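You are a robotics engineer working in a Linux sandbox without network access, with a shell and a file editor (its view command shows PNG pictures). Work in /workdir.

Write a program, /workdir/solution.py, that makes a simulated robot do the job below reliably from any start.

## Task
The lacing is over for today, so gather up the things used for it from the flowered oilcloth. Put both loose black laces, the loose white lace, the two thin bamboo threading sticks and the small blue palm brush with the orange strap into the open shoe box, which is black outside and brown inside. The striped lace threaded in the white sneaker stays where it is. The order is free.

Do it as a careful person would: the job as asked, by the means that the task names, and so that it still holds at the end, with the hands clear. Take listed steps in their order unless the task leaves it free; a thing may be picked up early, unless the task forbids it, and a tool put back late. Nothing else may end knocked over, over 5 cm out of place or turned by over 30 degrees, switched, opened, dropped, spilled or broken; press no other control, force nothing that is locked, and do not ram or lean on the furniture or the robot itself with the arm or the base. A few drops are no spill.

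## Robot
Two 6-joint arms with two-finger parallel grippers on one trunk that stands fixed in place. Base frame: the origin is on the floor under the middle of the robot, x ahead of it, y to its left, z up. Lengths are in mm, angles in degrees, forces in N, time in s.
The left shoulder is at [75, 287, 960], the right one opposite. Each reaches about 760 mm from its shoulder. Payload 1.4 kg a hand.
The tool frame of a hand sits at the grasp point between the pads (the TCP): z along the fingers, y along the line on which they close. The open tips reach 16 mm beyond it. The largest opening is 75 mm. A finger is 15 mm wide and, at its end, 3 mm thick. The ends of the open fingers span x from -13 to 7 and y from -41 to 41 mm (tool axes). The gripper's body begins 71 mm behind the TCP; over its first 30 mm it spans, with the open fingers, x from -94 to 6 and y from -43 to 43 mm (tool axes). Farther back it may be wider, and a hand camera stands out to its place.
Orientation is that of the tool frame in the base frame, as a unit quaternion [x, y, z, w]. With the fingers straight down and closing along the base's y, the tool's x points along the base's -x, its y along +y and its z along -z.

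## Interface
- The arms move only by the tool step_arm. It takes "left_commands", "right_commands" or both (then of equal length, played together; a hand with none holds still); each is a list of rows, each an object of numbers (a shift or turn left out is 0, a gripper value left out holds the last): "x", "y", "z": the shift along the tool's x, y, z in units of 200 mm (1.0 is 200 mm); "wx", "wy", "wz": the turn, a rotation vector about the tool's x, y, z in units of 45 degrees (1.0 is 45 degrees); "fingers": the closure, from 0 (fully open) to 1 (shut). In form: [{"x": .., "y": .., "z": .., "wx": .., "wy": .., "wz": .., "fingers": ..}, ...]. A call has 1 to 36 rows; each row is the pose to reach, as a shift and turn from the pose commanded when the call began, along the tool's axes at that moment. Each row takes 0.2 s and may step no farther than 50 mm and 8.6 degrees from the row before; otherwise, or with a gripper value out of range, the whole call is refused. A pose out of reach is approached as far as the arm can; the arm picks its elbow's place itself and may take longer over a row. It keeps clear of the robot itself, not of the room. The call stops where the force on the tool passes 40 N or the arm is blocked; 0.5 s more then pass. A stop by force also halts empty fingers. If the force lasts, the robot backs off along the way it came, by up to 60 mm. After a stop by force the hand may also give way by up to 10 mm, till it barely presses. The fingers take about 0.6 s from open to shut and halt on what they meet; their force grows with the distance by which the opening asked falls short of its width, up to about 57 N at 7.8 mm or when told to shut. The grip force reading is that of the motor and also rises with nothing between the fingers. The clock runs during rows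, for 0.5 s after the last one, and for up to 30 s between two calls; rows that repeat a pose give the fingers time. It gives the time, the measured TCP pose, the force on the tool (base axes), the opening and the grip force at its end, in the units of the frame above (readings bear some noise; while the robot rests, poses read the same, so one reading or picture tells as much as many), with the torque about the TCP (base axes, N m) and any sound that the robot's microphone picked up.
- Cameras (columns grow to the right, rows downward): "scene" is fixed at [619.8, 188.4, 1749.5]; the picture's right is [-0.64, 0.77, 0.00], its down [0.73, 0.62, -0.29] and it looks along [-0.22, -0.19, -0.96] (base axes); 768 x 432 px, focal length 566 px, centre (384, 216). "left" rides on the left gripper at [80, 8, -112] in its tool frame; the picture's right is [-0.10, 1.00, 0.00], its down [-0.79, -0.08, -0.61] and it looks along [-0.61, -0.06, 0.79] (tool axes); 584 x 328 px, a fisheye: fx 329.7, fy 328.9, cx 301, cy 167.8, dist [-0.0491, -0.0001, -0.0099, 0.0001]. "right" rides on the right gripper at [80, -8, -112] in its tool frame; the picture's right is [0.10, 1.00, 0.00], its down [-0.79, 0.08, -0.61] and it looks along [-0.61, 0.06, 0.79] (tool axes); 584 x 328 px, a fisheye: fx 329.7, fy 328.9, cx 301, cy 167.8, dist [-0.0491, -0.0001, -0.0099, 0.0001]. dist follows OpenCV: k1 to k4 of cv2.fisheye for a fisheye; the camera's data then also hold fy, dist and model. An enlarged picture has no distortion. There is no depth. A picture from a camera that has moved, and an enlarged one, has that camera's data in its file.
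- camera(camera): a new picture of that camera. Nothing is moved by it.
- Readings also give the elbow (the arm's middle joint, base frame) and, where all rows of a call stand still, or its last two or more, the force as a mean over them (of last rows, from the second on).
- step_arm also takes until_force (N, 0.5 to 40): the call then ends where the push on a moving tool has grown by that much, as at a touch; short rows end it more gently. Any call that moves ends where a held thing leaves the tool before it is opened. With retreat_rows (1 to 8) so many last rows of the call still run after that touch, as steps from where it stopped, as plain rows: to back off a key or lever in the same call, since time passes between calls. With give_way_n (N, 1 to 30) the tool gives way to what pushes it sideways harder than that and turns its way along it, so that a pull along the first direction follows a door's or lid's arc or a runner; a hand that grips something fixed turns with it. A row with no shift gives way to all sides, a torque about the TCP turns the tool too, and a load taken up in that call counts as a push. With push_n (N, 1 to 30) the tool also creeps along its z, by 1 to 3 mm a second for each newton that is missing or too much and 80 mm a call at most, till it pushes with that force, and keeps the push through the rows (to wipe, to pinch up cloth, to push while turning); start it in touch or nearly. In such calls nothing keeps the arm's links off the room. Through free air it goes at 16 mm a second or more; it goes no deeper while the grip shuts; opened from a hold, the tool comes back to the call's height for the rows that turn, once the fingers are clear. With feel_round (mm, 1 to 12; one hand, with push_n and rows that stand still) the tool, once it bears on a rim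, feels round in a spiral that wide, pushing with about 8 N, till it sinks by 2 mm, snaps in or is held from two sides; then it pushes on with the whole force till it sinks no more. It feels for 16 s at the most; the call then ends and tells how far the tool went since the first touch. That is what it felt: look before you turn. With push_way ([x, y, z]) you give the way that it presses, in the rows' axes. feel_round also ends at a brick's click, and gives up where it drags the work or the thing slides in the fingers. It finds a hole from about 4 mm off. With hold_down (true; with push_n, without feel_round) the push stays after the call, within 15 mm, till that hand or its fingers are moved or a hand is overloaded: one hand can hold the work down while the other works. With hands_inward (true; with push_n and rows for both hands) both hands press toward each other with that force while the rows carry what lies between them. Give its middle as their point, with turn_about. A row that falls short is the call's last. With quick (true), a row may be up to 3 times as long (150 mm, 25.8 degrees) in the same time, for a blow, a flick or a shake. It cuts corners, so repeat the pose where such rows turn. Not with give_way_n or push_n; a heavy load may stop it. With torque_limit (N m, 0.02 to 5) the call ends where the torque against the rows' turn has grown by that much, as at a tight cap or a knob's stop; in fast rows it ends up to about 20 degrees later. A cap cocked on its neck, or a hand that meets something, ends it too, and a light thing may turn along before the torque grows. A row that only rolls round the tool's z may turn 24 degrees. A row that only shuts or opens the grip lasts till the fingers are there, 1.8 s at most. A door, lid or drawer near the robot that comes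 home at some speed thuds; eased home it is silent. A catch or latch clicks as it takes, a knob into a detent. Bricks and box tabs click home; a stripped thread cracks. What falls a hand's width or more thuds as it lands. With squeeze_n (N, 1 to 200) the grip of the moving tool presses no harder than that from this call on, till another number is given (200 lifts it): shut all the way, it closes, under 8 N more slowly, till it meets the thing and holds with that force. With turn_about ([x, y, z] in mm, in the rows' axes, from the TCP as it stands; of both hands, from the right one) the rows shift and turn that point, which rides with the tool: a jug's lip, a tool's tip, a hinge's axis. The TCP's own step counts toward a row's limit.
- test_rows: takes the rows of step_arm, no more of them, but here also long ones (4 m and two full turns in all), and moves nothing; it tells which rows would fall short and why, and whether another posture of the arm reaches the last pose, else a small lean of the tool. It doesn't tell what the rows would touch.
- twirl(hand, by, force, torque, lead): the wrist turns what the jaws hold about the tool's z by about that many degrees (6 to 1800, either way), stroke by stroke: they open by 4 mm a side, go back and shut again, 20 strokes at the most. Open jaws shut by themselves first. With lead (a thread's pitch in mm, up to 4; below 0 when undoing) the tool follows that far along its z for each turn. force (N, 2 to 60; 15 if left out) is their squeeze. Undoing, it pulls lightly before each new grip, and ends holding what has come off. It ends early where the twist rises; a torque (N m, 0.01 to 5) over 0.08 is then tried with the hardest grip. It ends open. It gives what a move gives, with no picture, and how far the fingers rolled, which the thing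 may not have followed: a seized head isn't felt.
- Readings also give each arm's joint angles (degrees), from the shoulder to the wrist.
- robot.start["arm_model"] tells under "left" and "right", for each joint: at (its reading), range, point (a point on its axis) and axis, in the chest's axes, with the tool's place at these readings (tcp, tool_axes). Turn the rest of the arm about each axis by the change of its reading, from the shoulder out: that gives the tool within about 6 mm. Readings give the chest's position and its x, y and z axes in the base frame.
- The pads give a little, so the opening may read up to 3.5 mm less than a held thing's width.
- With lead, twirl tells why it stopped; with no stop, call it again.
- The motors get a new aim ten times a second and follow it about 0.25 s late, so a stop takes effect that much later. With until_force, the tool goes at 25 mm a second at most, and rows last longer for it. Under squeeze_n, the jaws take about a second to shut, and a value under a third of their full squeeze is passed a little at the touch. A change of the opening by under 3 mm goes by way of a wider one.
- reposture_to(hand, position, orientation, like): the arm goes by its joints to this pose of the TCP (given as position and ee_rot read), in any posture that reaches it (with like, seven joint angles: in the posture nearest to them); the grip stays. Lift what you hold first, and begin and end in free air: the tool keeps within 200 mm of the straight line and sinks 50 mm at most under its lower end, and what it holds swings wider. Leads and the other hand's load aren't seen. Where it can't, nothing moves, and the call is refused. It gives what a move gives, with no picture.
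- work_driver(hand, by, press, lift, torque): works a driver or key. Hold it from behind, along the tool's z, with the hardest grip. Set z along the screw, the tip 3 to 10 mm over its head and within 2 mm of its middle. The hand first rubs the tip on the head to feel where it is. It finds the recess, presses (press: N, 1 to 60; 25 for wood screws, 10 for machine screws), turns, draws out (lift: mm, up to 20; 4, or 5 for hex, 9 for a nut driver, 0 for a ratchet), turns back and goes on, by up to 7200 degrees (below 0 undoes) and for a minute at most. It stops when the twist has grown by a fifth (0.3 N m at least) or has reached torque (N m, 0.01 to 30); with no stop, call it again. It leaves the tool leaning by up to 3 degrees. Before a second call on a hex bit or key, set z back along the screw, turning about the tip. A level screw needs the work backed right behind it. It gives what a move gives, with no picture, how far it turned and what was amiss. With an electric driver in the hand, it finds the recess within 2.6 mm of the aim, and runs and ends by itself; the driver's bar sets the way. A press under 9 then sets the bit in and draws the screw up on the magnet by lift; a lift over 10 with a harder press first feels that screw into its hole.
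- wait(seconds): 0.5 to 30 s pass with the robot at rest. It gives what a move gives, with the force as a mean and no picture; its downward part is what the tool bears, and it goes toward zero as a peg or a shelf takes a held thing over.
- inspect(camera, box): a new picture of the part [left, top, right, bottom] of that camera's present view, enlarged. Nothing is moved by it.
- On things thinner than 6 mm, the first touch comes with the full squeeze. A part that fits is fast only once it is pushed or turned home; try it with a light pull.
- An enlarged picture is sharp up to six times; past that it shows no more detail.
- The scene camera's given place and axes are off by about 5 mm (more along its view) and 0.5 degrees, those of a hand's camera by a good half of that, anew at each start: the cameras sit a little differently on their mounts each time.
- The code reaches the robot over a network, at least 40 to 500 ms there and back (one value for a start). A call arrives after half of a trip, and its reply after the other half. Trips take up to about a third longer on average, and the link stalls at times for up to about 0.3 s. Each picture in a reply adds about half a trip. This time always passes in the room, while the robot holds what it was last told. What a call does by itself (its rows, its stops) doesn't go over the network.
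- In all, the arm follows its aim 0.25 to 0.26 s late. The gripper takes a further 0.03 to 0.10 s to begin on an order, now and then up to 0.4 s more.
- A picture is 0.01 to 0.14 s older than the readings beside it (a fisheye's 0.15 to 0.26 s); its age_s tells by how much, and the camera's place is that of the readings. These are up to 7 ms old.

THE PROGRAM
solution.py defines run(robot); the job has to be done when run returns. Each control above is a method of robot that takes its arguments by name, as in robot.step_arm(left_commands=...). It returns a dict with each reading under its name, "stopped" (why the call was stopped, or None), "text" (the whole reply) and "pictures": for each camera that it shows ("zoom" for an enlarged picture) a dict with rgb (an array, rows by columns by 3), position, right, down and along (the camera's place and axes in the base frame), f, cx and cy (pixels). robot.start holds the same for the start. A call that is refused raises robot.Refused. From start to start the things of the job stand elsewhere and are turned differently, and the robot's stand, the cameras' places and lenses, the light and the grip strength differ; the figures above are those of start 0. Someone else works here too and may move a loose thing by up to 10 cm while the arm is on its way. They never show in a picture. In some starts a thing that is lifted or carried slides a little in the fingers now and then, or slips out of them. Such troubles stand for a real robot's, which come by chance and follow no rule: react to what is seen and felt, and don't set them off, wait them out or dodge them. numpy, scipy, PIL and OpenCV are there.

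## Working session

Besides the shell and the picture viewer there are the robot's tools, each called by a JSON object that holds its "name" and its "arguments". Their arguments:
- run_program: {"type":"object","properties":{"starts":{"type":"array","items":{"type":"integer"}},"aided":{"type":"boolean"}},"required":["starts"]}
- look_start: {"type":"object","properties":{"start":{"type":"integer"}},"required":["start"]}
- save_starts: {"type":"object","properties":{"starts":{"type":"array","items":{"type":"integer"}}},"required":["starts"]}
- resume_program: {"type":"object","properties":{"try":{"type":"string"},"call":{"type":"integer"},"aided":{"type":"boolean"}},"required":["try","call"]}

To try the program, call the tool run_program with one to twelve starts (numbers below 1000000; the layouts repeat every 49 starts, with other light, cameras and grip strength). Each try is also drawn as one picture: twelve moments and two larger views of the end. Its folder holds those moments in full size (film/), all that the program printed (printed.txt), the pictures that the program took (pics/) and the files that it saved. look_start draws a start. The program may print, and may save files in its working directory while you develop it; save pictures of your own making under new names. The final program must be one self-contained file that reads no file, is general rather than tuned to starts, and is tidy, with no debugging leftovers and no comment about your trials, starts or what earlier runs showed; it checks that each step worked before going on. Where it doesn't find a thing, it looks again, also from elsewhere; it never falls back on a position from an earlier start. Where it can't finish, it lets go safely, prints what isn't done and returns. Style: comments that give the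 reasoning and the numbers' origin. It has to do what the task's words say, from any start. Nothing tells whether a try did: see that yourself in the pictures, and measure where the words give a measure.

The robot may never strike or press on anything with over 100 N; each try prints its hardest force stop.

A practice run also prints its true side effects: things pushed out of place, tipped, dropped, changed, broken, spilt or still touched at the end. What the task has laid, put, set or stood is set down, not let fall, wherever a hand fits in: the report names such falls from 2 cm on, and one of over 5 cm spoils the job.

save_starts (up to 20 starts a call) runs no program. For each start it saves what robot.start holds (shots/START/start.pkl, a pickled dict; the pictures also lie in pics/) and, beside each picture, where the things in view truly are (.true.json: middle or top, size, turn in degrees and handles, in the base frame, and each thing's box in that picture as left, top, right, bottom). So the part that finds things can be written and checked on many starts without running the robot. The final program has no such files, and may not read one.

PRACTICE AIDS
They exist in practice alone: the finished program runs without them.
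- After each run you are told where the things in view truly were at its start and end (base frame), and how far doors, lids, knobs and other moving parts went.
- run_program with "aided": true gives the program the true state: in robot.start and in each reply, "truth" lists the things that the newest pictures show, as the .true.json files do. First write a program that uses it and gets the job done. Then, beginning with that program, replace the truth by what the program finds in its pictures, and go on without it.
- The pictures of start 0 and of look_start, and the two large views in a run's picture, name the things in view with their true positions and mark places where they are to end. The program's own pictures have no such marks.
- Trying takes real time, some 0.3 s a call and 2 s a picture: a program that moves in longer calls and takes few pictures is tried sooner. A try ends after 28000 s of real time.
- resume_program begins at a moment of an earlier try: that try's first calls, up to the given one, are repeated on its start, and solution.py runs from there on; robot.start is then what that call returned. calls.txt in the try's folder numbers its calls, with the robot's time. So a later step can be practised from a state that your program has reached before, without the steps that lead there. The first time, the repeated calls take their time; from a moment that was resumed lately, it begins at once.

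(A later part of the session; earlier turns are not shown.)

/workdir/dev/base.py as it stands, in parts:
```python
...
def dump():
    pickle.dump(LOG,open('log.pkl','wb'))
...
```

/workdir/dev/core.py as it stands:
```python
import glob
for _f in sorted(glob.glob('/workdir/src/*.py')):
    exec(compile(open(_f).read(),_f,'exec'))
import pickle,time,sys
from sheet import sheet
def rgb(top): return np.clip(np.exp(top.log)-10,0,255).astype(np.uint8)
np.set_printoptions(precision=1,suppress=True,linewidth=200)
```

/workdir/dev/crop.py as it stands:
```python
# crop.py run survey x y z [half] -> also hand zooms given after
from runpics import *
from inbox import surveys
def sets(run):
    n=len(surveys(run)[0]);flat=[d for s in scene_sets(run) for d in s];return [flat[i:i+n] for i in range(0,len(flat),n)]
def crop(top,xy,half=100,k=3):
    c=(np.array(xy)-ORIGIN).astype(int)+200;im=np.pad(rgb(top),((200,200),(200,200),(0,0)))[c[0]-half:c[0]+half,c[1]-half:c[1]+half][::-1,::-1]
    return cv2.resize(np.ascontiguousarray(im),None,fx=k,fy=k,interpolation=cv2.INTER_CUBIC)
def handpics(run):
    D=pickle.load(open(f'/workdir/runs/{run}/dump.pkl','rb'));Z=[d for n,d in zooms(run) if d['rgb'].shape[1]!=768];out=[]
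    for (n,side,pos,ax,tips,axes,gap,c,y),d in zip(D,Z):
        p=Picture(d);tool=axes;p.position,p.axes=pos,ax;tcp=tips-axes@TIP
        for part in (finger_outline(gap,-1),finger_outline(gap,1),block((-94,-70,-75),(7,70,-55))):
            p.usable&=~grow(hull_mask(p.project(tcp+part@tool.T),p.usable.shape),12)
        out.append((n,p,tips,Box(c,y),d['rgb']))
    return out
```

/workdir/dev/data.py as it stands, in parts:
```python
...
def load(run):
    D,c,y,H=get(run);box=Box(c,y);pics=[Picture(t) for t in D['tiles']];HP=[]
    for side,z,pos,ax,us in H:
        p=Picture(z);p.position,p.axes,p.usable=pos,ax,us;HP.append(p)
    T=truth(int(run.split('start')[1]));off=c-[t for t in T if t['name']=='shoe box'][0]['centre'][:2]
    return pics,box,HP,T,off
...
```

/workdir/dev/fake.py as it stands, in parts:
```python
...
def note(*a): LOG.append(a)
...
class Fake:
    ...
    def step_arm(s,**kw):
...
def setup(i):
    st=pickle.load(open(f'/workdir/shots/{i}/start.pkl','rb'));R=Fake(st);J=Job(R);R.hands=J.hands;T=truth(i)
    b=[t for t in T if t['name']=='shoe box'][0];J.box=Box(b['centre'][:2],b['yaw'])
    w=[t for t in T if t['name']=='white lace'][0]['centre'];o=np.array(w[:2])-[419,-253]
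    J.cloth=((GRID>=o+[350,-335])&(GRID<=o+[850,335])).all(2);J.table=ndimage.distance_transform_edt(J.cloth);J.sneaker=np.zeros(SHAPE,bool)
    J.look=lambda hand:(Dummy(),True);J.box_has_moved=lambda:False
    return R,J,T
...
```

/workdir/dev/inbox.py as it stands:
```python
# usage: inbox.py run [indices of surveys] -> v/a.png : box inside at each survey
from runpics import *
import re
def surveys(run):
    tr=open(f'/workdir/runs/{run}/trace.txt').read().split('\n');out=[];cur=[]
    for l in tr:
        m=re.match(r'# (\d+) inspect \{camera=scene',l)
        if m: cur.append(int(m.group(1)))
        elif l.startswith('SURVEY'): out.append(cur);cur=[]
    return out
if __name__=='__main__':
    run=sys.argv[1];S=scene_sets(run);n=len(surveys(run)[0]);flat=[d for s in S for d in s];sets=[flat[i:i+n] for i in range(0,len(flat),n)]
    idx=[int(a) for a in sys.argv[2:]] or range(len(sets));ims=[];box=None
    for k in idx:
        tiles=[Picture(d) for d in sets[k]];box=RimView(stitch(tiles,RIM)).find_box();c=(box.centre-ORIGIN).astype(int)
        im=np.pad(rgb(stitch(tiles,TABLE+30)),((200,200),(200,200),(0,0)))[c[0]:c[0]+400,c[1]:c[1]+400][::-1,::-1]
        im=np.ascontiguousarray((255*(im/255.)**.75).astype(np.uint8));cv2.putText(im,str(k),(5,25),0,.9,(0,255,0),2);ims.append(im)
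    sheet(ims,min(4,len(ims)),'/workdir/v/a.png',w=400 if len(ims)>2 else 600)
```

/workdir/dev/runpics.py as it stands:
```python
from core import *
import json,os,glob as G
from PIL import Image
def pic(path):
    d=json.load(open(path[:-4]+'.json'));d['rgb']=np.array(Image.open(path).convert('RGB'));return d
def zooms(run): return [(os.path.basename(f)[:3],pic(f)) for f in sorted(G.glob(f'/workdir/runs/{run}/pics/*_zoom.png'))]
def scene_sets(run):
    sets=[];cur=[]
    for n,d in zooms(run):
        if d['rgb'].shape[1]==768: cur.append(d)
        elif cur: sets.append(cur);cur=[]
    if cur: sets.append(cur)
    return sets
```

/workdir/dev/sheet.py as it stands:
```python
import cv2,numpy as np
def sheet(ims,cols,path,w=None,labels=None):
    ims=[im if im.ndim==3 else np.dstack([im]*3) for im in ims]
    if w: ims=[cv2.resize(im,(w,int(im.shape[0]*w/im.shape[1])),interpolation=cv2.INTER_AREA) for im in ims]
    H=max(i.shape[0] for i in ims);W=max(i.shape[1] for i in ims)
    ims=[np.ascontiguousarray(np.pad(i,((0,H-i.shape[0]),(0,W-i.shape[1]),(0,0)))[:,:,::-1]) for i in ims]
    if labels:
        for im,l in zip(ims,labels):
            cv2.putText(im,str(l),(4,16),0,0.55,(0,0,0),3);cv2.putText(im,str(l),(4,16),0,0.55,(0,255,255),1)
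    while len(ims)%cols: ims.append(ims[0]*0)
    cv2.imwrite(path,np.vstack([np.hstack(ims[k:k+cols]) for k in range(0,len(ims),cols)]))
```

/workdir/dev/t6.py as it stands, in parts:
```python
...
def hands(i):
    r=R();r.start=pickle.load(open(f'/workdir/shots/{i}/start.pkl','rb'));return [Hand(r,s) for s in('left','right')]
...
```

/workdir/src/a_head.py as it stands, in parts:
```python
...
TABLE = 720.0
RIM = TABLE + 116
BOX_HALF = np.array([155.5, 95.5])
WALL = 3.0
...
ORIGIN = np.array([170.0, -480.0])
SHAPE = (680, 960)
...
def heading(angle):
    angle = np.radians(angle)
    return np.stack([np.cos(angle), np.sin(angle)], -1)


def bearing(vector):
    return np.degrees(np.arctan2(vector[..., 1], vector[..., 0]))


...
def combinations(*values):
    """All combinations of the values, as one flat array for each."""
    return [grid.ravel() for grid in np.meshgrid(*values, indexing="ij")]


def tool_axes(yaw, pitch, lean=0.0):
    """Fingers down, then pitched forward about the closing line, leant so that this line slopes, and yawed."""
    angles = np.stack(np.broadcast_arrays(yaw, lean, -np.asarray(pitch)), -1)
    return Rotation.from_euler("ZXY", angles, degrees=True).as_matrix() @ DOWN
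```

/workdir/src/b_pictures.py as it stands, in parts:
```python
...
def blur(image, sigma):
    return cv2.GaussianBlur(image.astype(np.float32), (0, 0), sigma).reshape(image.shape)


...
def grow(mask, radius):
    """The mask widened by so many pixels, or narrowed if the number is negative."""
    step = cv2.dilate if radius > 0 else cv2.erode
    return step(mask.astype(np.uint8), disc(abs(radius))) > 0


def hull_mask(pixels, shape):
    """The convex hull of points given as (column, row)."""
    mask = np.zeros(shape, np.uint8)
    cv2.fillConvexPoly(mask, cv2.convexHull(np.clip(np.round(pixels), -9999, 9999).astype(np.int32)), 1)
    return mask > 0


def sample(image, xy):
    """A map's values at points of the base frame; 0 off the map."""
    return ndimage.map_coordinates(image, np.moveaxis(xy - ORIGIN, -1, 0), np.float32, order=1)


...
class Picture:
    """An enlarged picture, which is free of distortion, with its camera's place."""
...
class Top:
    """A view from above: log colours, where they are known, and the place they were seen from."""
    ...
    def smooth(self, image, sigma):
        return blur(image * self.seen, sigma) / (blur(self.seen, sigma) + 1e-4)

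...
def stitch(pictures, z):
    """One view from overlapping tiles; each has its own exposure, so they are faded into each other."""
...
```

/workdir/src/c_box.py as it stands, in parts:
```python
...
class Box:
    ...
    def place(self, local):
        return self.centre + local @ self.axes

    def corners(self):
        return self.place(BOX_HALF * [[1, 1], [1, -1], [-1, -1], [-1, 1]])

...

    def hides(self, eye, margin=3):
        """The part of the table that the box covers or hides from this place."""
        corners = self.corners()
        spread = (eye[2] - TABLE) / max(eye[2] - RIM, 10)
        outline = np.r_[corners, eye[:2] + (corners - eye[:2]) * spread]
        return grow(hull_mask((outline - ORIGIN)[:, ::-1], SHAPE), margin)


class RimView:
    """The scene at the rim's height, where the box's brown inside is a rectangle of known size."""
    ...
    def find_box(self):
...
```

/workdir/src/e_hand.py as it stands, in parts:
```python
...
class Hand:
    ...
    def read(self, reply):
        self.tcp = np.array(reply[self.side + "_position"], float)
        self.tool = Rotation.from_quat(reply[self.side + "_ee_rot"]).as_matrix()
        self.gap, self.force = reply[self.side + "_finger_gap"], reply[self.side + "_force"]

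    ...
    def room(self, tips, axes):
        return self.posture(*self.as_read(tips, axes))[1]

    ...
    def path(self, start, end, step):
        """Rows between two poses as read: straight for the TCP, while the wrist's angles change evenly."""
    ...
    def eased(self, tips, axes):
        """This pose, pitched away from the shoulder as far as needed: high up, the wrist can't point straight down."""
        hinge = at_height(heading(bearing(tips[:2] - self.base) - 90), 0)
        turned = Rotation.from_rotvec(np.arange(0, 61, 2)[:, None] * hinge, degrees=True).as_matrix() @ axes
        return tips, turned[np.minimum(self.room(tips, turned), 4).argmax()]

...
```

View /workdir/v/a.png

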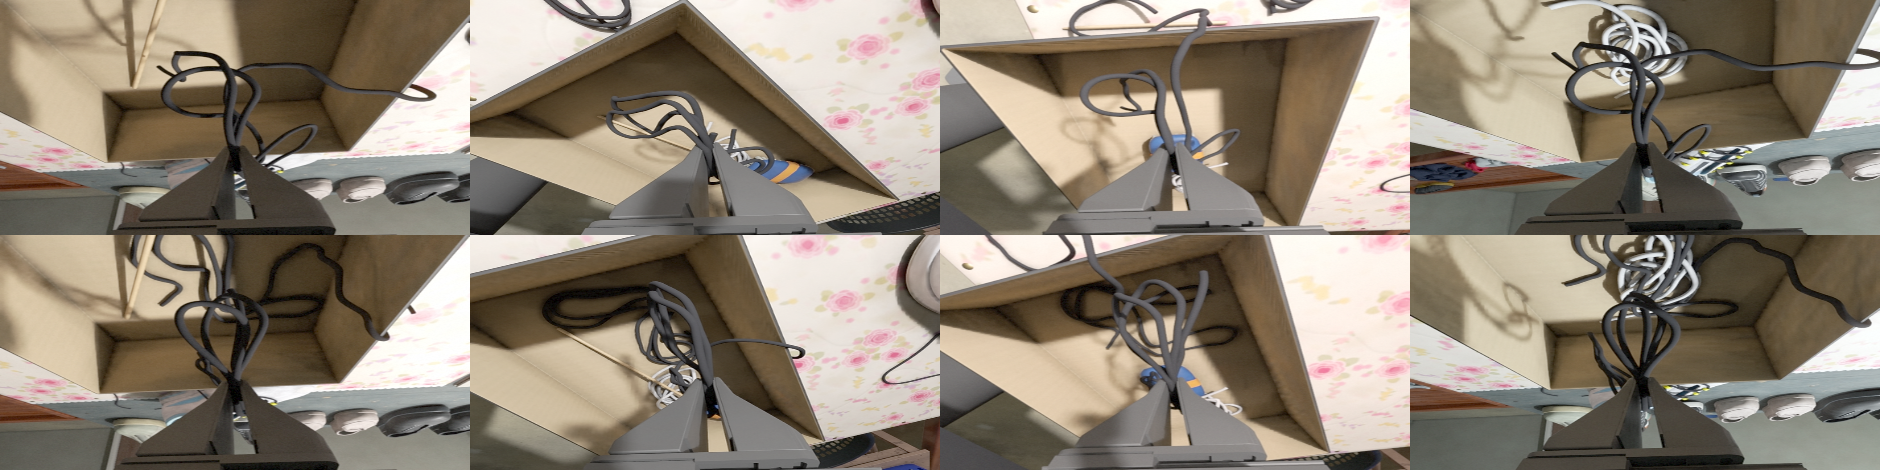

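```bash
cd /workdir/dev && cat > t12.py <<'E'
from fake import *
R,J,T=setup(0);h=J.hands[0]
print(h.ranges)
for xy in [(320,221),(420,271),(545,325),(545,225),(383,-44),(524,8),(465,60)]:
    out=[]
    for z in (1100,1200,1280,1350):
        r=[]
        for yaw in (-90,0,90):
            p=np.array([*xy,z],float);y=bearing(p[:2]-h.base)+yaw
            t,a=h.eased(p,tool_axes(y,0));r.append('%2d/%-3d'%(np.degrees(np.arccos(-a[2,2])),h.room(t,a)))
        out.append(' '.join(r))
    print(xy,' | '.join(out))
E
python3 t12.py; grep -v '^#' ../runs/015_start15/trace.txt | grep -B6 -A3 '^!' | cut -c1-200 | grep -v located
```

```text
[[ -88.  118.]
 [   2.  175.]
 [ -88.   88.]
 [-118.  118.]]
(320, 221) 21/4   23/4   21/4   | 42/6   44/4   42/6   | 53/4   60/6   53/4   | 60/-15 58/-15 60/-15
(420, 271) 21/6   25/6   21/6   | 38/4   44/5   38/4   | 52/4   60/6   52/4   | 50/-15 46/-15 50/-15
(545, 325) 27/5   38/9   28/5   | 45/8   55/9   46/8   | 59/0   29/-15 59/0   | 36/-15 34/-15 36/-15
(545, 225) 30/9   38/5   29/9   | 46/4   55/6   45/4   | 59/-4  29/-15 59/-5  | 36/-15 34/-15 36/-15
(383, -44) 27/8   36/10  27/8   | 44/6   54/8   44/6   | 59/8   32/-15 59/8   | 37/-15 36/-15 37/-15
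(524, 8) 37/8   48/9   37/7   | 53/6   20/-15 53/6   | 27/-15 25/-15 27/-15 | 31/-15 29/-15 31/-15
(465, 60) 27/8   36/11  27/8   | 44/7   54/8   44/7   | 59/9   32/-15 59/9   | 37/-15 36/-15 37/-15
FETCH black lace [297.1 287.6] {hand=left tips=[305.6 284.8 720. ] gap=75 cost=42.96 yaw=315 pitch=0 lean=0}
  box 0.78 (0.92 [-1.2 -1.6])
  down True [308.5 284.1 721.2] [305.6 284.8 720. ] 720.89
! 138 stopped in row 2 (left hand): the held thing left the tool; the commanded pose is now the measured one (stopped in row 2 (left hand): the held thing left the tool; the commanded pose is now the 
SETBACK the left arm stopped: stopped in row 2 (left hand): the held thing left the tool; the commanded pose is now the measured one
SURVEY box [371.1 -33. ] -8.56
  things ((black lace [421.8 276.8] 4341 True 0 0) (black lace [286.5 283. ] 2744 True 0 0) (bamboo stick [345.  160.7] 342 True 112 90.89) (bamboo stick [ 338.7 -153.5] 309 True 101 79.17))
```

```bash
cd /workdir/dev && for r in 015_start21 015_start8; do grep -A45 -m1 'FETCH black lace' ../runs/$r/trace.txt | grep -B3 -A1 '^  down' | cut -c1-150; done
cat > x_pinch.py <<'E'
import numpy as np, cv2
from scipy.spatial.transform import Rotation
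SQ=20;PRESS=0;STEPS=[12,8,4,0,0,0]
def run(robot):
    R=Rotation.from_quat(robot.start['left_ee_rot']).as_matrix();ims=[]
    def row(dz,gap):
        d=R.T@np.array([0,0,dz])/200;return dict(x=d[0],y=d[1],z=d[2],fingers=1-gap/75)
    def pic():
        r=robot.inspect(camera='left',box=[221,60,381,200]);im=r['pictures']['zoom']['rgb'];ims.append(cv2.resize((255*(im/255)**.5).astype(np.uint8),(400,350)))
    g=robot.start['left_finger_gap']
    if PRESS: robot.step_arm(left_commands=[row(-PRESS,g)])
    pic()
    r=robot.step_arm(left_commands=[row(0,s) for s in STEPS],squeeze_n=SQ);print('closed',r['left_finger_gap'],r['left_force']);pic()
    r=robot.step_arm(left_commands=[row(10*k,0) for k in range(1,5)]);pic()
    r=robot.step_arm(left_commands=[row(20*k,0) for k in range(1,12)]);print('up',r['left_finger_gap'],r['left_position'])
    r=robot.inspect(camera='left',box=[121,0,481,280]);im=r['pictures']['zoom']['rgb'];ims.append(cv2.resize((255*(im/255)**.5).astype(np.uint8),(450,350)))
    print([(t['middle'] if 'middle' in t else t,t.get('size')) for t in r.get('truth',[]) if 'black' in t['name']])
    cv2.imwrite('exp.png',np.concatenate(ims,1)[...,::-1])
E
cp x_pinch.py ../solution.py
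```

```text
# 138 t=228.0 l 1 d [-0.3  0.6  2.5] -> (364.7 265.7 734.3) F (-4.1 1.3 4.4) gap 61 0 
# 139 t=228.9 l 1 d [0.1 0.2 2.5] -> (364.7 265.8 734.3) F (-1.2 -0.3 4.5) gap 61 0 
# 140 t=229.8 l 1 d [-0.   0.1  2.5] -> (364.8 266 734.2) F (-3.1 0.3 7.2) gap 61 0 
  down True [356.6 268.2 726.7] [356.4 268.3 720. ] 726.64
# 141 t=235.5 l 6 d [0. 0. 0.] -> (364.9 264.6 734.2) F (-2.2 0.1 6.4) gap 4.3 24.3 {squeeze_n=20}
# 212 t=358.1 l 1 d [-1.   0.3  2.5] -> (416.2 273.2 735.9) F (-5.9 1.4 3.4) gap 75 0 
# 213 t=359.0 l 1 d [-0.1  0.   2.5] -> (416.3 273.2 735.8) F (-6.1 1.1 3.9) gap 75 0.1 
# 214 t=359.9 l 1 d [-0.1  0.   2.5] -> (416.4 273.4 735.6) F (-5.2 1.3 5.5) gap 75 0 
  down True [409.  279.3 723. ] [410.2 278.5 720. ] 722.48
# 215 t=366.8 l 6 d [0. 0. 0.] -> (420.4 272.6 735.6) F (-1.3 -0.1 5.7) gap 4.8 19.5 {squeeze_n=20}
```

{"name": "resume_program", "arguments": {"try": "015_start21", "call": 140, "aided": true}}

```text
start 21: the program ran to its end; ended at 241 s after 7 calls; force stops 0; side effects: black lace is still touched; picture: runs/016_start21/film.png
truly, at the start (base frame, mm): black lace middle [370.0, 271.0, 725.0]; shoe box middle [396.0, -1.0, 778.0], turned -87.0 degrees; black lace middle [495.0, 275.0, 725.0]; bamboo lacing stick middle [423.0, -184.0, 722.0], turned -177.0 degrees; short bamboo stick middle [380.0, 175.0, 722.0], turned -180.0 degrees; white lace middle [369.0, -252.0, 727.0]; blue palm brush middle [538.0, -272.0, 734.0], turned -49.0 degrees
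truly, at the end (base frame, mm): black lace middle [362.0, 268.0, 935.0]; shoe box middle [396.0, -1.0, 778.0], turned -87.0 degrees; black lace middle [497.0, 276.0, 725.0]; bamboo lacing stick middle [423.0, -184.0, 722.0], turned -177.0 degrees; short bamboo stick middle [380.0, 175.0, 722.0], turned -180.0 degrees; white lace middle [408.0, -99.0, 736.0]; blue palm brush middle [392.0, -21.0, 738.0], turned 93.0 degrees
closed 4.3 [-2.5, 0.2, 5.7]
up 4.3 [363.0, 264.9, 977.2]
[({'name': 'black lace', 'centre': [362.0, 269.0, 935.0], 'corners': [[303.0, 279.0, 944.0], [384.0, 221.0, 937.0], [416.0, 271.0, 908.0], [312.0, 304.0, 934.0]], 'top_z': 978.0}, None), ({'name': 'black lace', 'centre': [497.0, 276.0, 725.0], 'corners': [[458.0, 208.0, 722.0], [468.0, 182.0, 724.0], [566.0, 335.0, 722.0], [512.0, 347.0, 724.0]], 'top_z': 731.0}, None)]
```

View /workdir/runs/016_start21/exp.png

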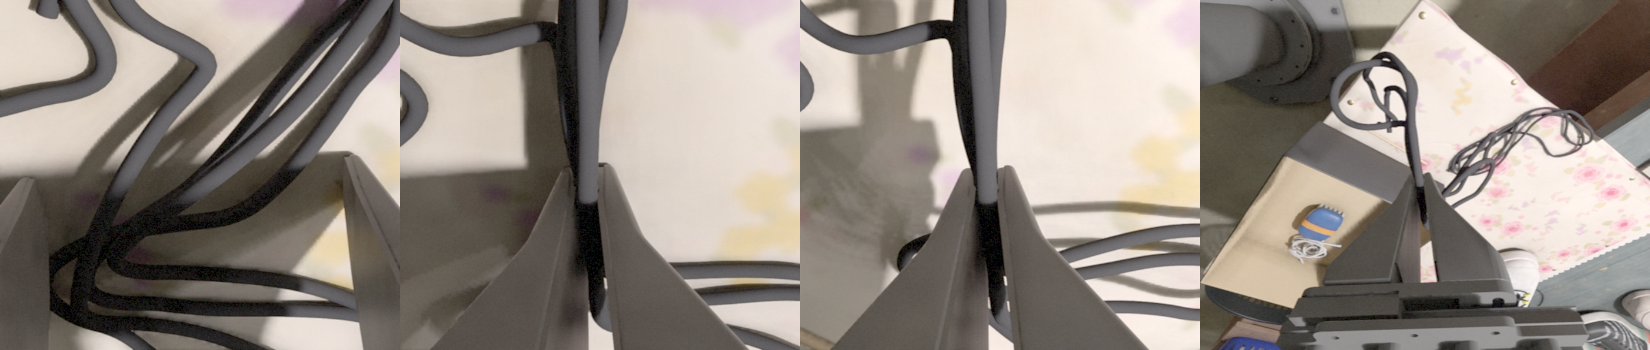

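```bash
cd /workdir/dev && grep -A7 '^# 141 ' ../runs/015_start21/trace.txt | cut -c1-150; cat > x_pic.py <<'E'
import numpy as np, cv2
def run(robot):
    ims=[]
    for b in ([221,60,381,200],[121,0,481,315]):
        r=robot.inspect(camera='left',box=b);im=r['pictures']['zoom']['rgb'];ims.append(cv2.resize((255*(im/255)**.5).astype(np.uint8),(400,350)))
    print([(t['centre'],t['top_z']) for t in r.get('truth',[]) if 'black' in t['name']])
    cv2.imwrite('exp.png',np.concatenate(ims,1)[...,::-1])
E
cp x_pic.py ../solution.py
```

```text
# 141 t=235.5 l 6 d [0. 0. 0.] -> (364.9 264.6 734.2) F (-2.2 0.1 6.4) gap 4.3 24.3 {squeeze_n=20}
  placing {hand=left tips=[384.7  71.5 723.5] gap=55 cost=12.8 yaw=272.62 pitch=-5 lean=0}
# 142 t=241.6 l 26 d [   5.   -17.5 -302.7] -> (362.5 265.5 1022.3) F (0.9 1.3 -1.9) gap 4.3 24 
# 143 t=245.7 l 17 d [-153.7 -121.6   11.8] -> (387.2 72.2 1029.2) F (0.4 -0.1 1.2) gap 4.1 23.1 
# 144 t=250.0 l 18 d [ 14.  -22.9 147.4] -> (391 66.5 882.3) F (-2 1.8 0.1) gap 4.1 22.2 
# 145 inspect {camera=left box=(110 0 490 190)}
  located [-5.1 -7.4  9.   0.7 -3.1 -0.7] tips [386.1  61.2 875.4]
# 146 t=252.0 l 2 d [ 9.2  0.1 15. ] -> (392.7 75.7 869.5) F (2.8 -5 1.9) gap 4.1 22.6 
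```

{"name": "resume_program", "arguments": {"try": "015_start21", "call": 142, "aided": true}}

```text
start 21: the program ran to its end; ended at 242 s after 2 calls; force stops 0; side effects: black lace is still touched; picture: runs/017_start21/film.png
truly, at the start (base frame, mm): black lace middle [370.0, 271.0, 725.0]; shoe box middle [396.0, -1.0, 778.0], turned -87.0 degrees; black lace middle [495.0, 275.0, 725.0]; bamboo lacing stick middle [423.0, -184.0, 722.0], turned -177.0 degrees; short bamboo stick middle [380.0, 175.0, 722.0], turned -180.0 degrees; white lace middle [369.0, -252.0, 727.0]; blue palm brush middle [538.0, -272.0, 734.0], turned -49.0 degrees
truly, at the end (base frame, mm): black lace middle [353.0, 269.0, 928.0]; shoe box middle [396.0, -1.0, 778.0], turned -87.0 degrees; black lace middle [497.0, 276.0, 724.0]; bamboo lacing stick middle [423.0, -184.0, 722.0], turned -177.0 degrees; short bamboo stick middle [380.0, 175.0, 722.0], turned -180.0 degrees; white lace middle [408.0, -99.0, 736.0]; blue palm brush middle [392.0, -21.0, 738.0], turned 93.0 degrees
[([353.0, 266.0, 927.0], 1023.0), ([497.0, 276.0, 724.0], 731.0)]
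```

View /workdir/runs/017_start21/exp.png

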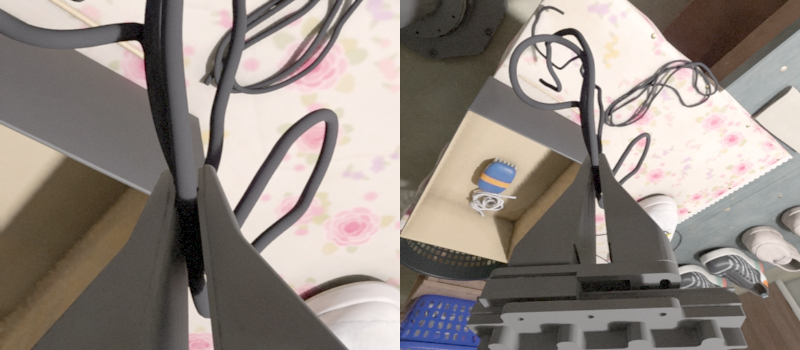

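```bash
cd /workdir/dev && cat > t12.py <<'E'
import re,glob,numpy as np
R=[]
for f in sorted(glob.glob('/workdir/runs/01[45]_*/trace.txt')):
    seq=[]
    for l in open(f):
        m=re.match(r'# (\d+) t=\S+ \w (\d+) d \[([^\]]*)\] -> \((\S+) (\S+) (\S+)\) F \((\S+) (\S+) (\S+)\)',l)
        if m:
            d=np.array(m.group(3).split(),float);seq.append((int(m.group(2)),np.linalg.norm(d),float(m.group(6)),float(m.group(9)),int(m.group(1))))
        elif l.startswith(('  down','  set')):
            k=len(seq)
            if l.startswith('  set True'):
                while k and abs(seq[k-1][1]-3)<0.11: k-=1
            e=k
            while k and seq[k-1][0]<=2 and 2.4<seq[k-1][1]<6.5: k-=1
            z=np.array([s[2] for s in seq[max(k-1,0):e]]);F=[s[3] for s in seq[max(k-1,0):e]]
            if len(z)>3:
                lag=2.5*np.arange(len(z))-(z[0]-z);g=np.argmax(z[0]-z>3) if (z[0]-z>3).any() else len(z)-1
                grown=lag[g:]-np.minimum.accumulate(lag[g:]);st=-np.diff(z[g:])
                free=[grown[i] for i in range(len(st)) if z[g+i]-z[-1]>3]
                R.append((max(free+[0]),grown[-1],lag[g],f.split('/')[3],seq[e-1][4],l.split()[:2],np.round(-np.diff(z),1),F[-1]))
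            seq=[]
print(len(R),'free lag',np.percentile([r[0] for r in R],[50,90,97,100]),'start lag',np.percentile([r[2] for r in R],[50,90,97,100]))
for w in('down','set'): print(w,'end lag',np.percentile([r[1] for r in R if r[5]==[w,'True']],[0,10,50,90,100]))
for r in sorted(R,key=lambda r:-r[0])[:8]: print(round(r[0],1),round(r[1],1),*r[3:])
E
python3 t12.py | cut -c1-200
```

```text
251 free lag [ 1.2  4.1  6.3 11.9] start lag [-0.2  2.9  6.1 22.6]
down end lag [ 2.3   4.64  6.4   9.7  17.2 ]
set end lag [ 0.    0.46  9.75 13.7  14.4 ]
11.9 14.0 015_start16 333 ['set', 'True'] [0.5 2.  3.8 1.3 1.8 2.  0.6 0.9 0.7 0.3 0.5 3.  8.5 1.6 0.2 1.  0.4 0.7] 5.3
11.5 12.9 015_start34 190 ['set', 'False'] [4.4 3.5 2.2 0.3 1.6 2.7 3.1 0.5 1.6 0.7 2.3 0.9 0.1 0.7 2.9] 4.1
8.1 9.9 014_start6 306 ['set', 'False'] [ 3.3  1.5  3.1  3.1  2.   3.8  3.5  2.6  1.3  0.5  0.8  1.9 -0.1  1.5
  1.7] 4.2
8.0 13.0 014_start2 95 ['down', 'True'] [ 3.1  0.1 -1.2  1.3  2.4  2.2  2.5  2.2  3.1  2.4  2.5  2.7  1.4  0.3
  0.1] 6.4
7.6 9.4 015_start13 310 ['set', 'False'] [2.6 2.2 1.6 1.5 2.8 1.4 2.3 1.7 1.3 2.  1.9 2.6 1.9 1.4 1.  2.2] 3.5
6.7 8.5 014_start6 108 ['set', 'False'] [2.2 2.7 2.3 3.2 3.9 1.5 1.4 1.1 2.2 2.7 0.9 1.  1.7 1.5] 4.1
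6.4 17.2 015_start11 195 ['down', 'True'] [ 1.8  1.2 11.3 -0.4 -1.   1.4  1.2  1.1  0.3  0.2 -0. ] 4.9
6.3 5.4 014_start11 118 ['set', 'False'] [ 3.2  3.7  2.2  1.7  0.8  2.2 -0.7  3.7  2.2] 0.8
```

```bash
cd /workdir/dev && cat > t12.py <<'E'
from crop import *
import glob as G
C={}
for r in sorted(G.glob('/workdir/runs/01[45]_*')):
    run=os.path.basename(r);tiles=[Picture(d) for d in sets(run)[-1]];v=stitch(tiles,RIM);b=RimView(v).find_box();C[run]=(v.log.astype(np.float16),v.seen,v.eye,b.centre,b.yaw)
pickle.dump(C,open('/workdir/v/rims.pkl','wb'))
E
python3 t12.py; cat > t13.py <<'E'
from core import *
C=pickle.load(open('/workdir/v/rims.pkl','rb'))
rows=[]
for run in ['014_start0','014_start2','015_start1','015_start13','015_start15','015_start21','015_start3','015_start8','015_start28']:
    log,seen,eye,c,y=C[run];v=Top(log.astype(np.float32),seen,eye);b=Box(c,y);row=[]
    for k in range(4):
        n=heading(y+90*k);t=heading(y+90*k+90);half=BOX_HALF[(k+1)%2];mid=c+n*BOX_HALF[k%2]
        P=mid+np.arange(-half-4,half+4,.55)[None,:,None]*t+np.arange(14,-18,-.55)[:,None,None]*n
        im=np.dstack([sample(np.exp(v.log[...,j])-10,P) for j in range(3)]).clip(0,255);im=255*(im/255)**.6
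        br=sample(blur(v.pink+v.yellow,0.7),P);im2=np.repeat(np.clip(br*350,0,255)[...,None],3,2)
        im=np.concatenate([im,im2[20:]]).astype(np.uint8).copy();cv2.putText(im,'%s %d'%(run[2:].replace('start',''),((mid-eye[:2])@n)*116/(eye[2]-RIM)),(3,12),0,.45,(255,0,0),1);row.append(im)
    rows.append(np.concatenate(row,1))
cv2.imwrite('/workdir/v/a.png',np.concatenate(rows)[...,::-1])
E
python3 t13.py
```

```text
(no output)
```

View /workdir/v/a.png

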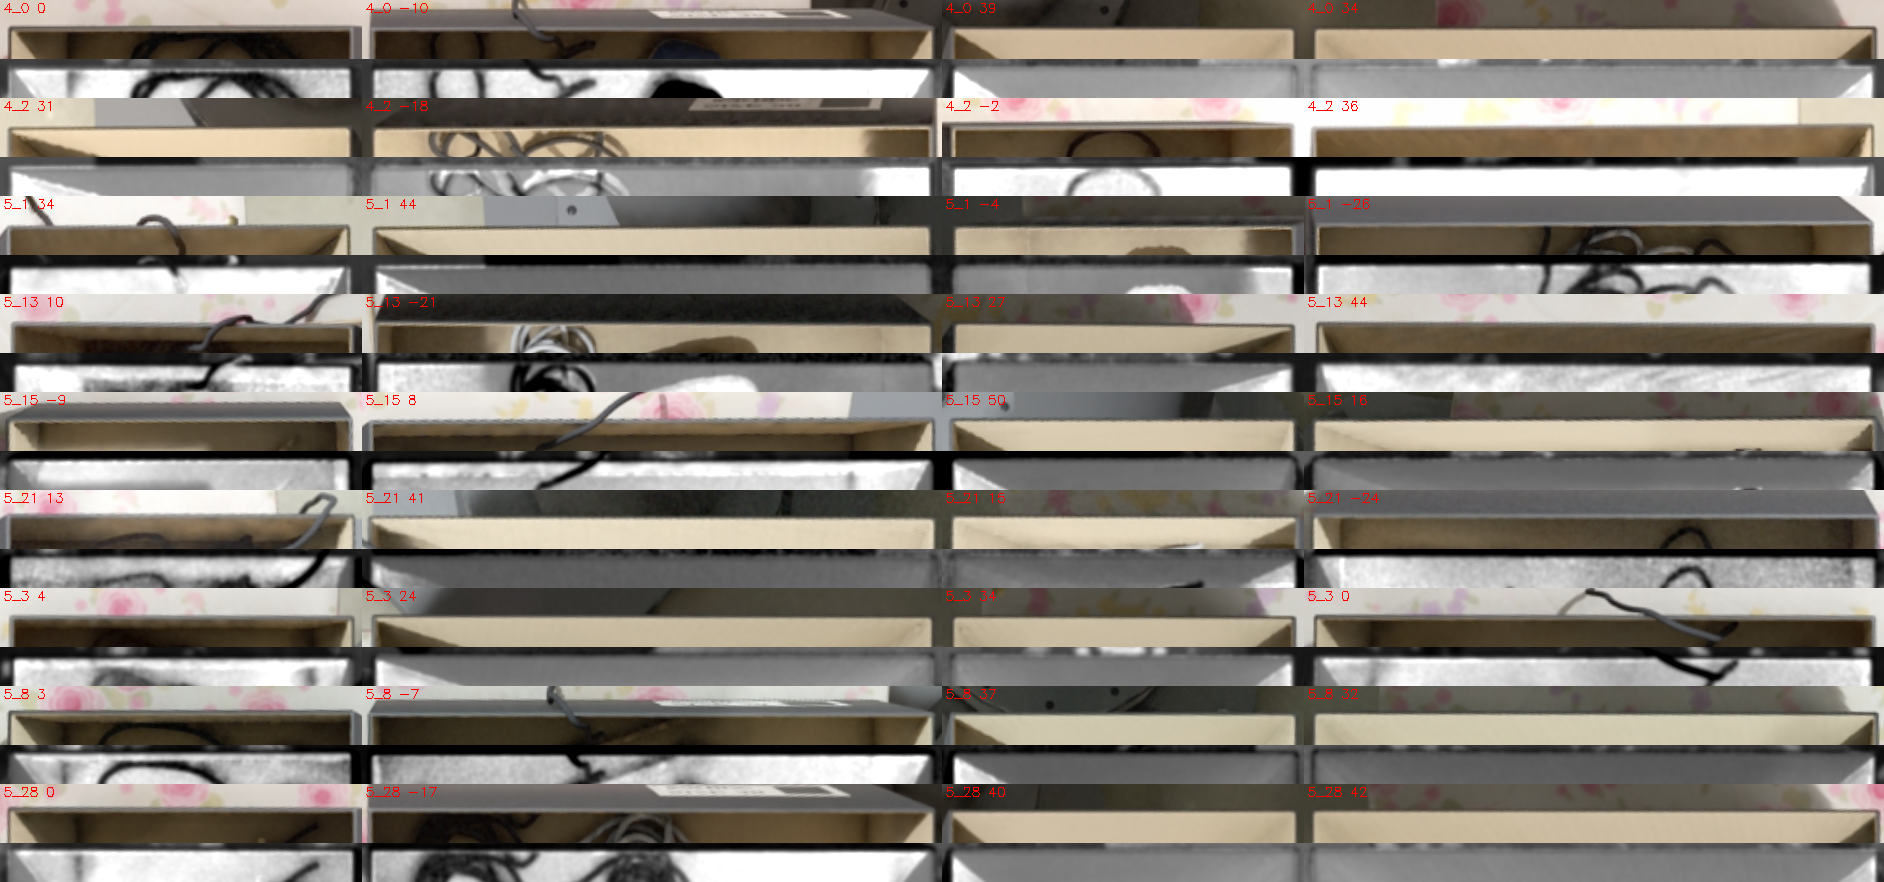

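```bash
cd /workdir && cp -r src v/src_015 && python3 - <<'E'
def sub(f,a,b,n=1):
    s=open(f).read();assert s.count(a)>=1,(f,a);s=s.replace(a,b) if n==0 else s.replace(a,b,n);open(f,'w').write(s)
c='src/c_box.py'
sub(c,'''    def hides(self, eye, margin=3):
        """The part of the table that the box covers or hides from this place."""
        corners = self.corners()
        spread = (eye[2] - TABLE) / max(eye[2] - RIM, 10)
        outline = np.r_[corners, eye[:2] + (corners - eye[:2]) * spread]
        return grow(hull_mask((outline - ORIGIN)[:, ::-1], SHAPE), margin)
''','''    def hides(self, eye, foot=3):
        """The part of the table that the box covers or hides from this place, with a margin at its foot and rim."""
        spread = (eye[2] - TABLE) / max(eye[2] - RIM, 10)
        outline = np.r_[self.corners(foot), eye[:2] + (self.corners(3) - eye[:2]) * spread]
        return hull_mask((outline - ORIGIN)[:, ::-1], SHAPE)

    def walls(self):
        """For each wall: the ends of its inner face, and the heading that leads out through it."""
        corners = self.corners(-WALL)
        return [(corners[[k, (k + 1) % 4]], self.yaw - 90 * k) for k in range(4)]
''')
sub(c,'''    def corners(self):
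        return self.place(BOX_HALF * [[1, 1], [1, -1], [-1, -1], [-1, 1]])''','''    def corners(self, margin=0.0):
        return self.place((BOX_HALF + margin) * [[1, 1], [1, -1], [-1, -1], [-1, 1]])''')
s=open(c).read()
s=s.rstrip('\n')+'''


def strands_at_rim(view, ends, outward):
    """Where, in a view at the rim's height, grey or white strands run up to a wall's edge across the brown inside."""
    line = np.linspace(*ends, int(np.linalg.norm(ends[1] - ends[0])))[2:-2]
    depths = np.arange(-9.0, 16)
    places = line[:, None] - depths[:, None] * heading(outward)
    known = (sample(view.seen, places) > 0.99).all(1)
    if known.sum() < 60:
        return np.zeros((0, 2))
    line, brown = line[known], sample(view.smooth(view.pink + view.yellow, 0.7), places[known])
    # The rim and the laces are neutral, which takes out the camera's colour cast; lit cardboard is 0.2 browner.
    brown -= np.percentile(np.median(brown, 0), 10)
    # The wall's edge is the straight line along which the brown begins.
    rows, tinged = np.arange(len(line)), np.clip(brown, 0, 0.2)
    edges = np.linspace(*combinations(np.arange(2, 18), np.arange(2, 18)), len(line)).T.round().astype(int)
    edge = edges[(tinged[rows, edges + 1] - tinged[rows, edges - 1]).mean(1).argmax()]
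    profile = ndimage.uniform_filter1d(brown[rows, edge + 3], 2)
    beside = ndimage.grey_closing(profile, 41, mode="mirror")
    note('   rim', round(outward), edge[[0, -1]], round(float((profile / np.maximum(beside, 0.1)).min()), 2))
    return line[(profile < 0.6 * beside) & (beside > 0.1)]
'''
open(c,'w').write(s)
E
cat > dev/t13.py <<'E'
from core import *
import core
C=pickle.load(open('/workdir/v/rims.pkl','rb'))
for run,(log,seen,eye,c,y) in C.items():
    v=Top(log.astype(np.float32),seen,eye);b=Box(c,y);out=[]
    for ends,o in b.walls():
        L=[];core.note=lambda *a:L.append(a)
        p=strands_at_rim(v,ends,o);out.append('%3d %s %.2f n%-2d'%((ends[0]-eye[:2])@heading(o)*116/(eye[2]-RIM),'%d,%d'%tuple(L[0][2]),L[0][3],len(p)))
    print(run[1:].replace('start',''),' | '.join(out))
E
cd dev; python3 t13.py
```

```text
14_0   0 8,7 -1.20 n13 |  34 7,7 0.78 n0  |  38 7,7 0.85 n0  | -10 7,8 -0.05 n32
14_11  27 9,7 0.85 n0  |  26 8,6 0.84 n0  |   8 9,9 0.67 n0  |  -5 8,7 -0.08 n47
14_17  -6 7,7 0.27 n40 |  17 8,8 0.90 n0  |  43 7,7 0.96 n0  |   4 8,8 -0.19 n10
14_2  30 7,8 0.85 n0  |  36 6,8 0.69 n0  |  -2 8,8 0.48 n15 | -19 7,7 0.55 n3 
14_3   4 8,8 0.79 n0  |   0 9,8 0.34 n17 |  33 7,7 0.86 n0  |  23 8,8 0.83 n0 
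14_4  -2 7,7 0.84 n0  |   3 8,7 0.75 n0  |  40 6,6 0.60 n0  |  19 9,8 0.73 n0 
14_6  21 7,7 0.84 n0  |   6 8,8 0.82 n0  |  16 8,8 0.95 n0  |  16 8,8 0.82 n0 
14_9  10 8,8 0.78 n0  |  -5 8,7 0.67 n0  |  16 10,7 0.81 n0  |  21 7,9 0.65 n0 
15_1  34 9,9 0.17 n8  | -26 7,7 0.15 n28 |  -4 8,8 0.79 n0  |  44 8,8 0.85 n0 
15_11  26 9,7 0.71 n0  |  25 8,6 0.87 n0  |   8 9,9 0.63 n0  |  -4 8,8 0.04 n58
15_13   9 10,9 -0.04 n6  |  43 9,8 0.61 n0  |  27 9,9 0.90 n0  | -21 8,8 -0.17 n31
15_15 -10 7,7 0.74 n0  |  16 7,7 0.90 n0  |  50 6,6 0.95 n0  |   7 8,9 -0.18 n10
15_16  13 8,8 0.76 n0  | -11 7,7 0.69 n0  |  15 6,5 0.19 n0  |  28 10,10 0.59 n0 
15_21  13 6,7 -0.11 n7  | -24 6,6 0.64 n0  |  14 9,9 0.51 n0  |  41 6,7 0.90 n0 
15_28   0 7,6 0.60 n0  |  42 6,6 0.78 n0  |  39 9,9 0.58 n0  | -17 6,6 0.27 n64
15_3   4 8,8 0.73 n0  |   0 8,8 -0.21 n18 |  33 7,7 0.82 n0  |  23 8,8 0.85 n0 
15_34  22 6,6 0.82 n0  |  18 8,8 0.89 n0  |  13 7,7 0.85 n0  |   3 7,7 -0.19 n40
15_5  32 7,6 0.90 n0  |   4 8,7 0.60 n0  |  -5 7,6 0.28 n16 |  12 10,9 0.55 n0 
15_7  14 7,3 0.76 n0  |  25 6,5 0.78 n0  |  13 6,5 0.78 n0  |  -8 7,5 -0.04 n62
15_8   3 7,7 0.71 n0  |  31 8,8 0.79 n0  |  36 8,8 0.96 n0  |  -7 7,8 -0.06 n22
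```

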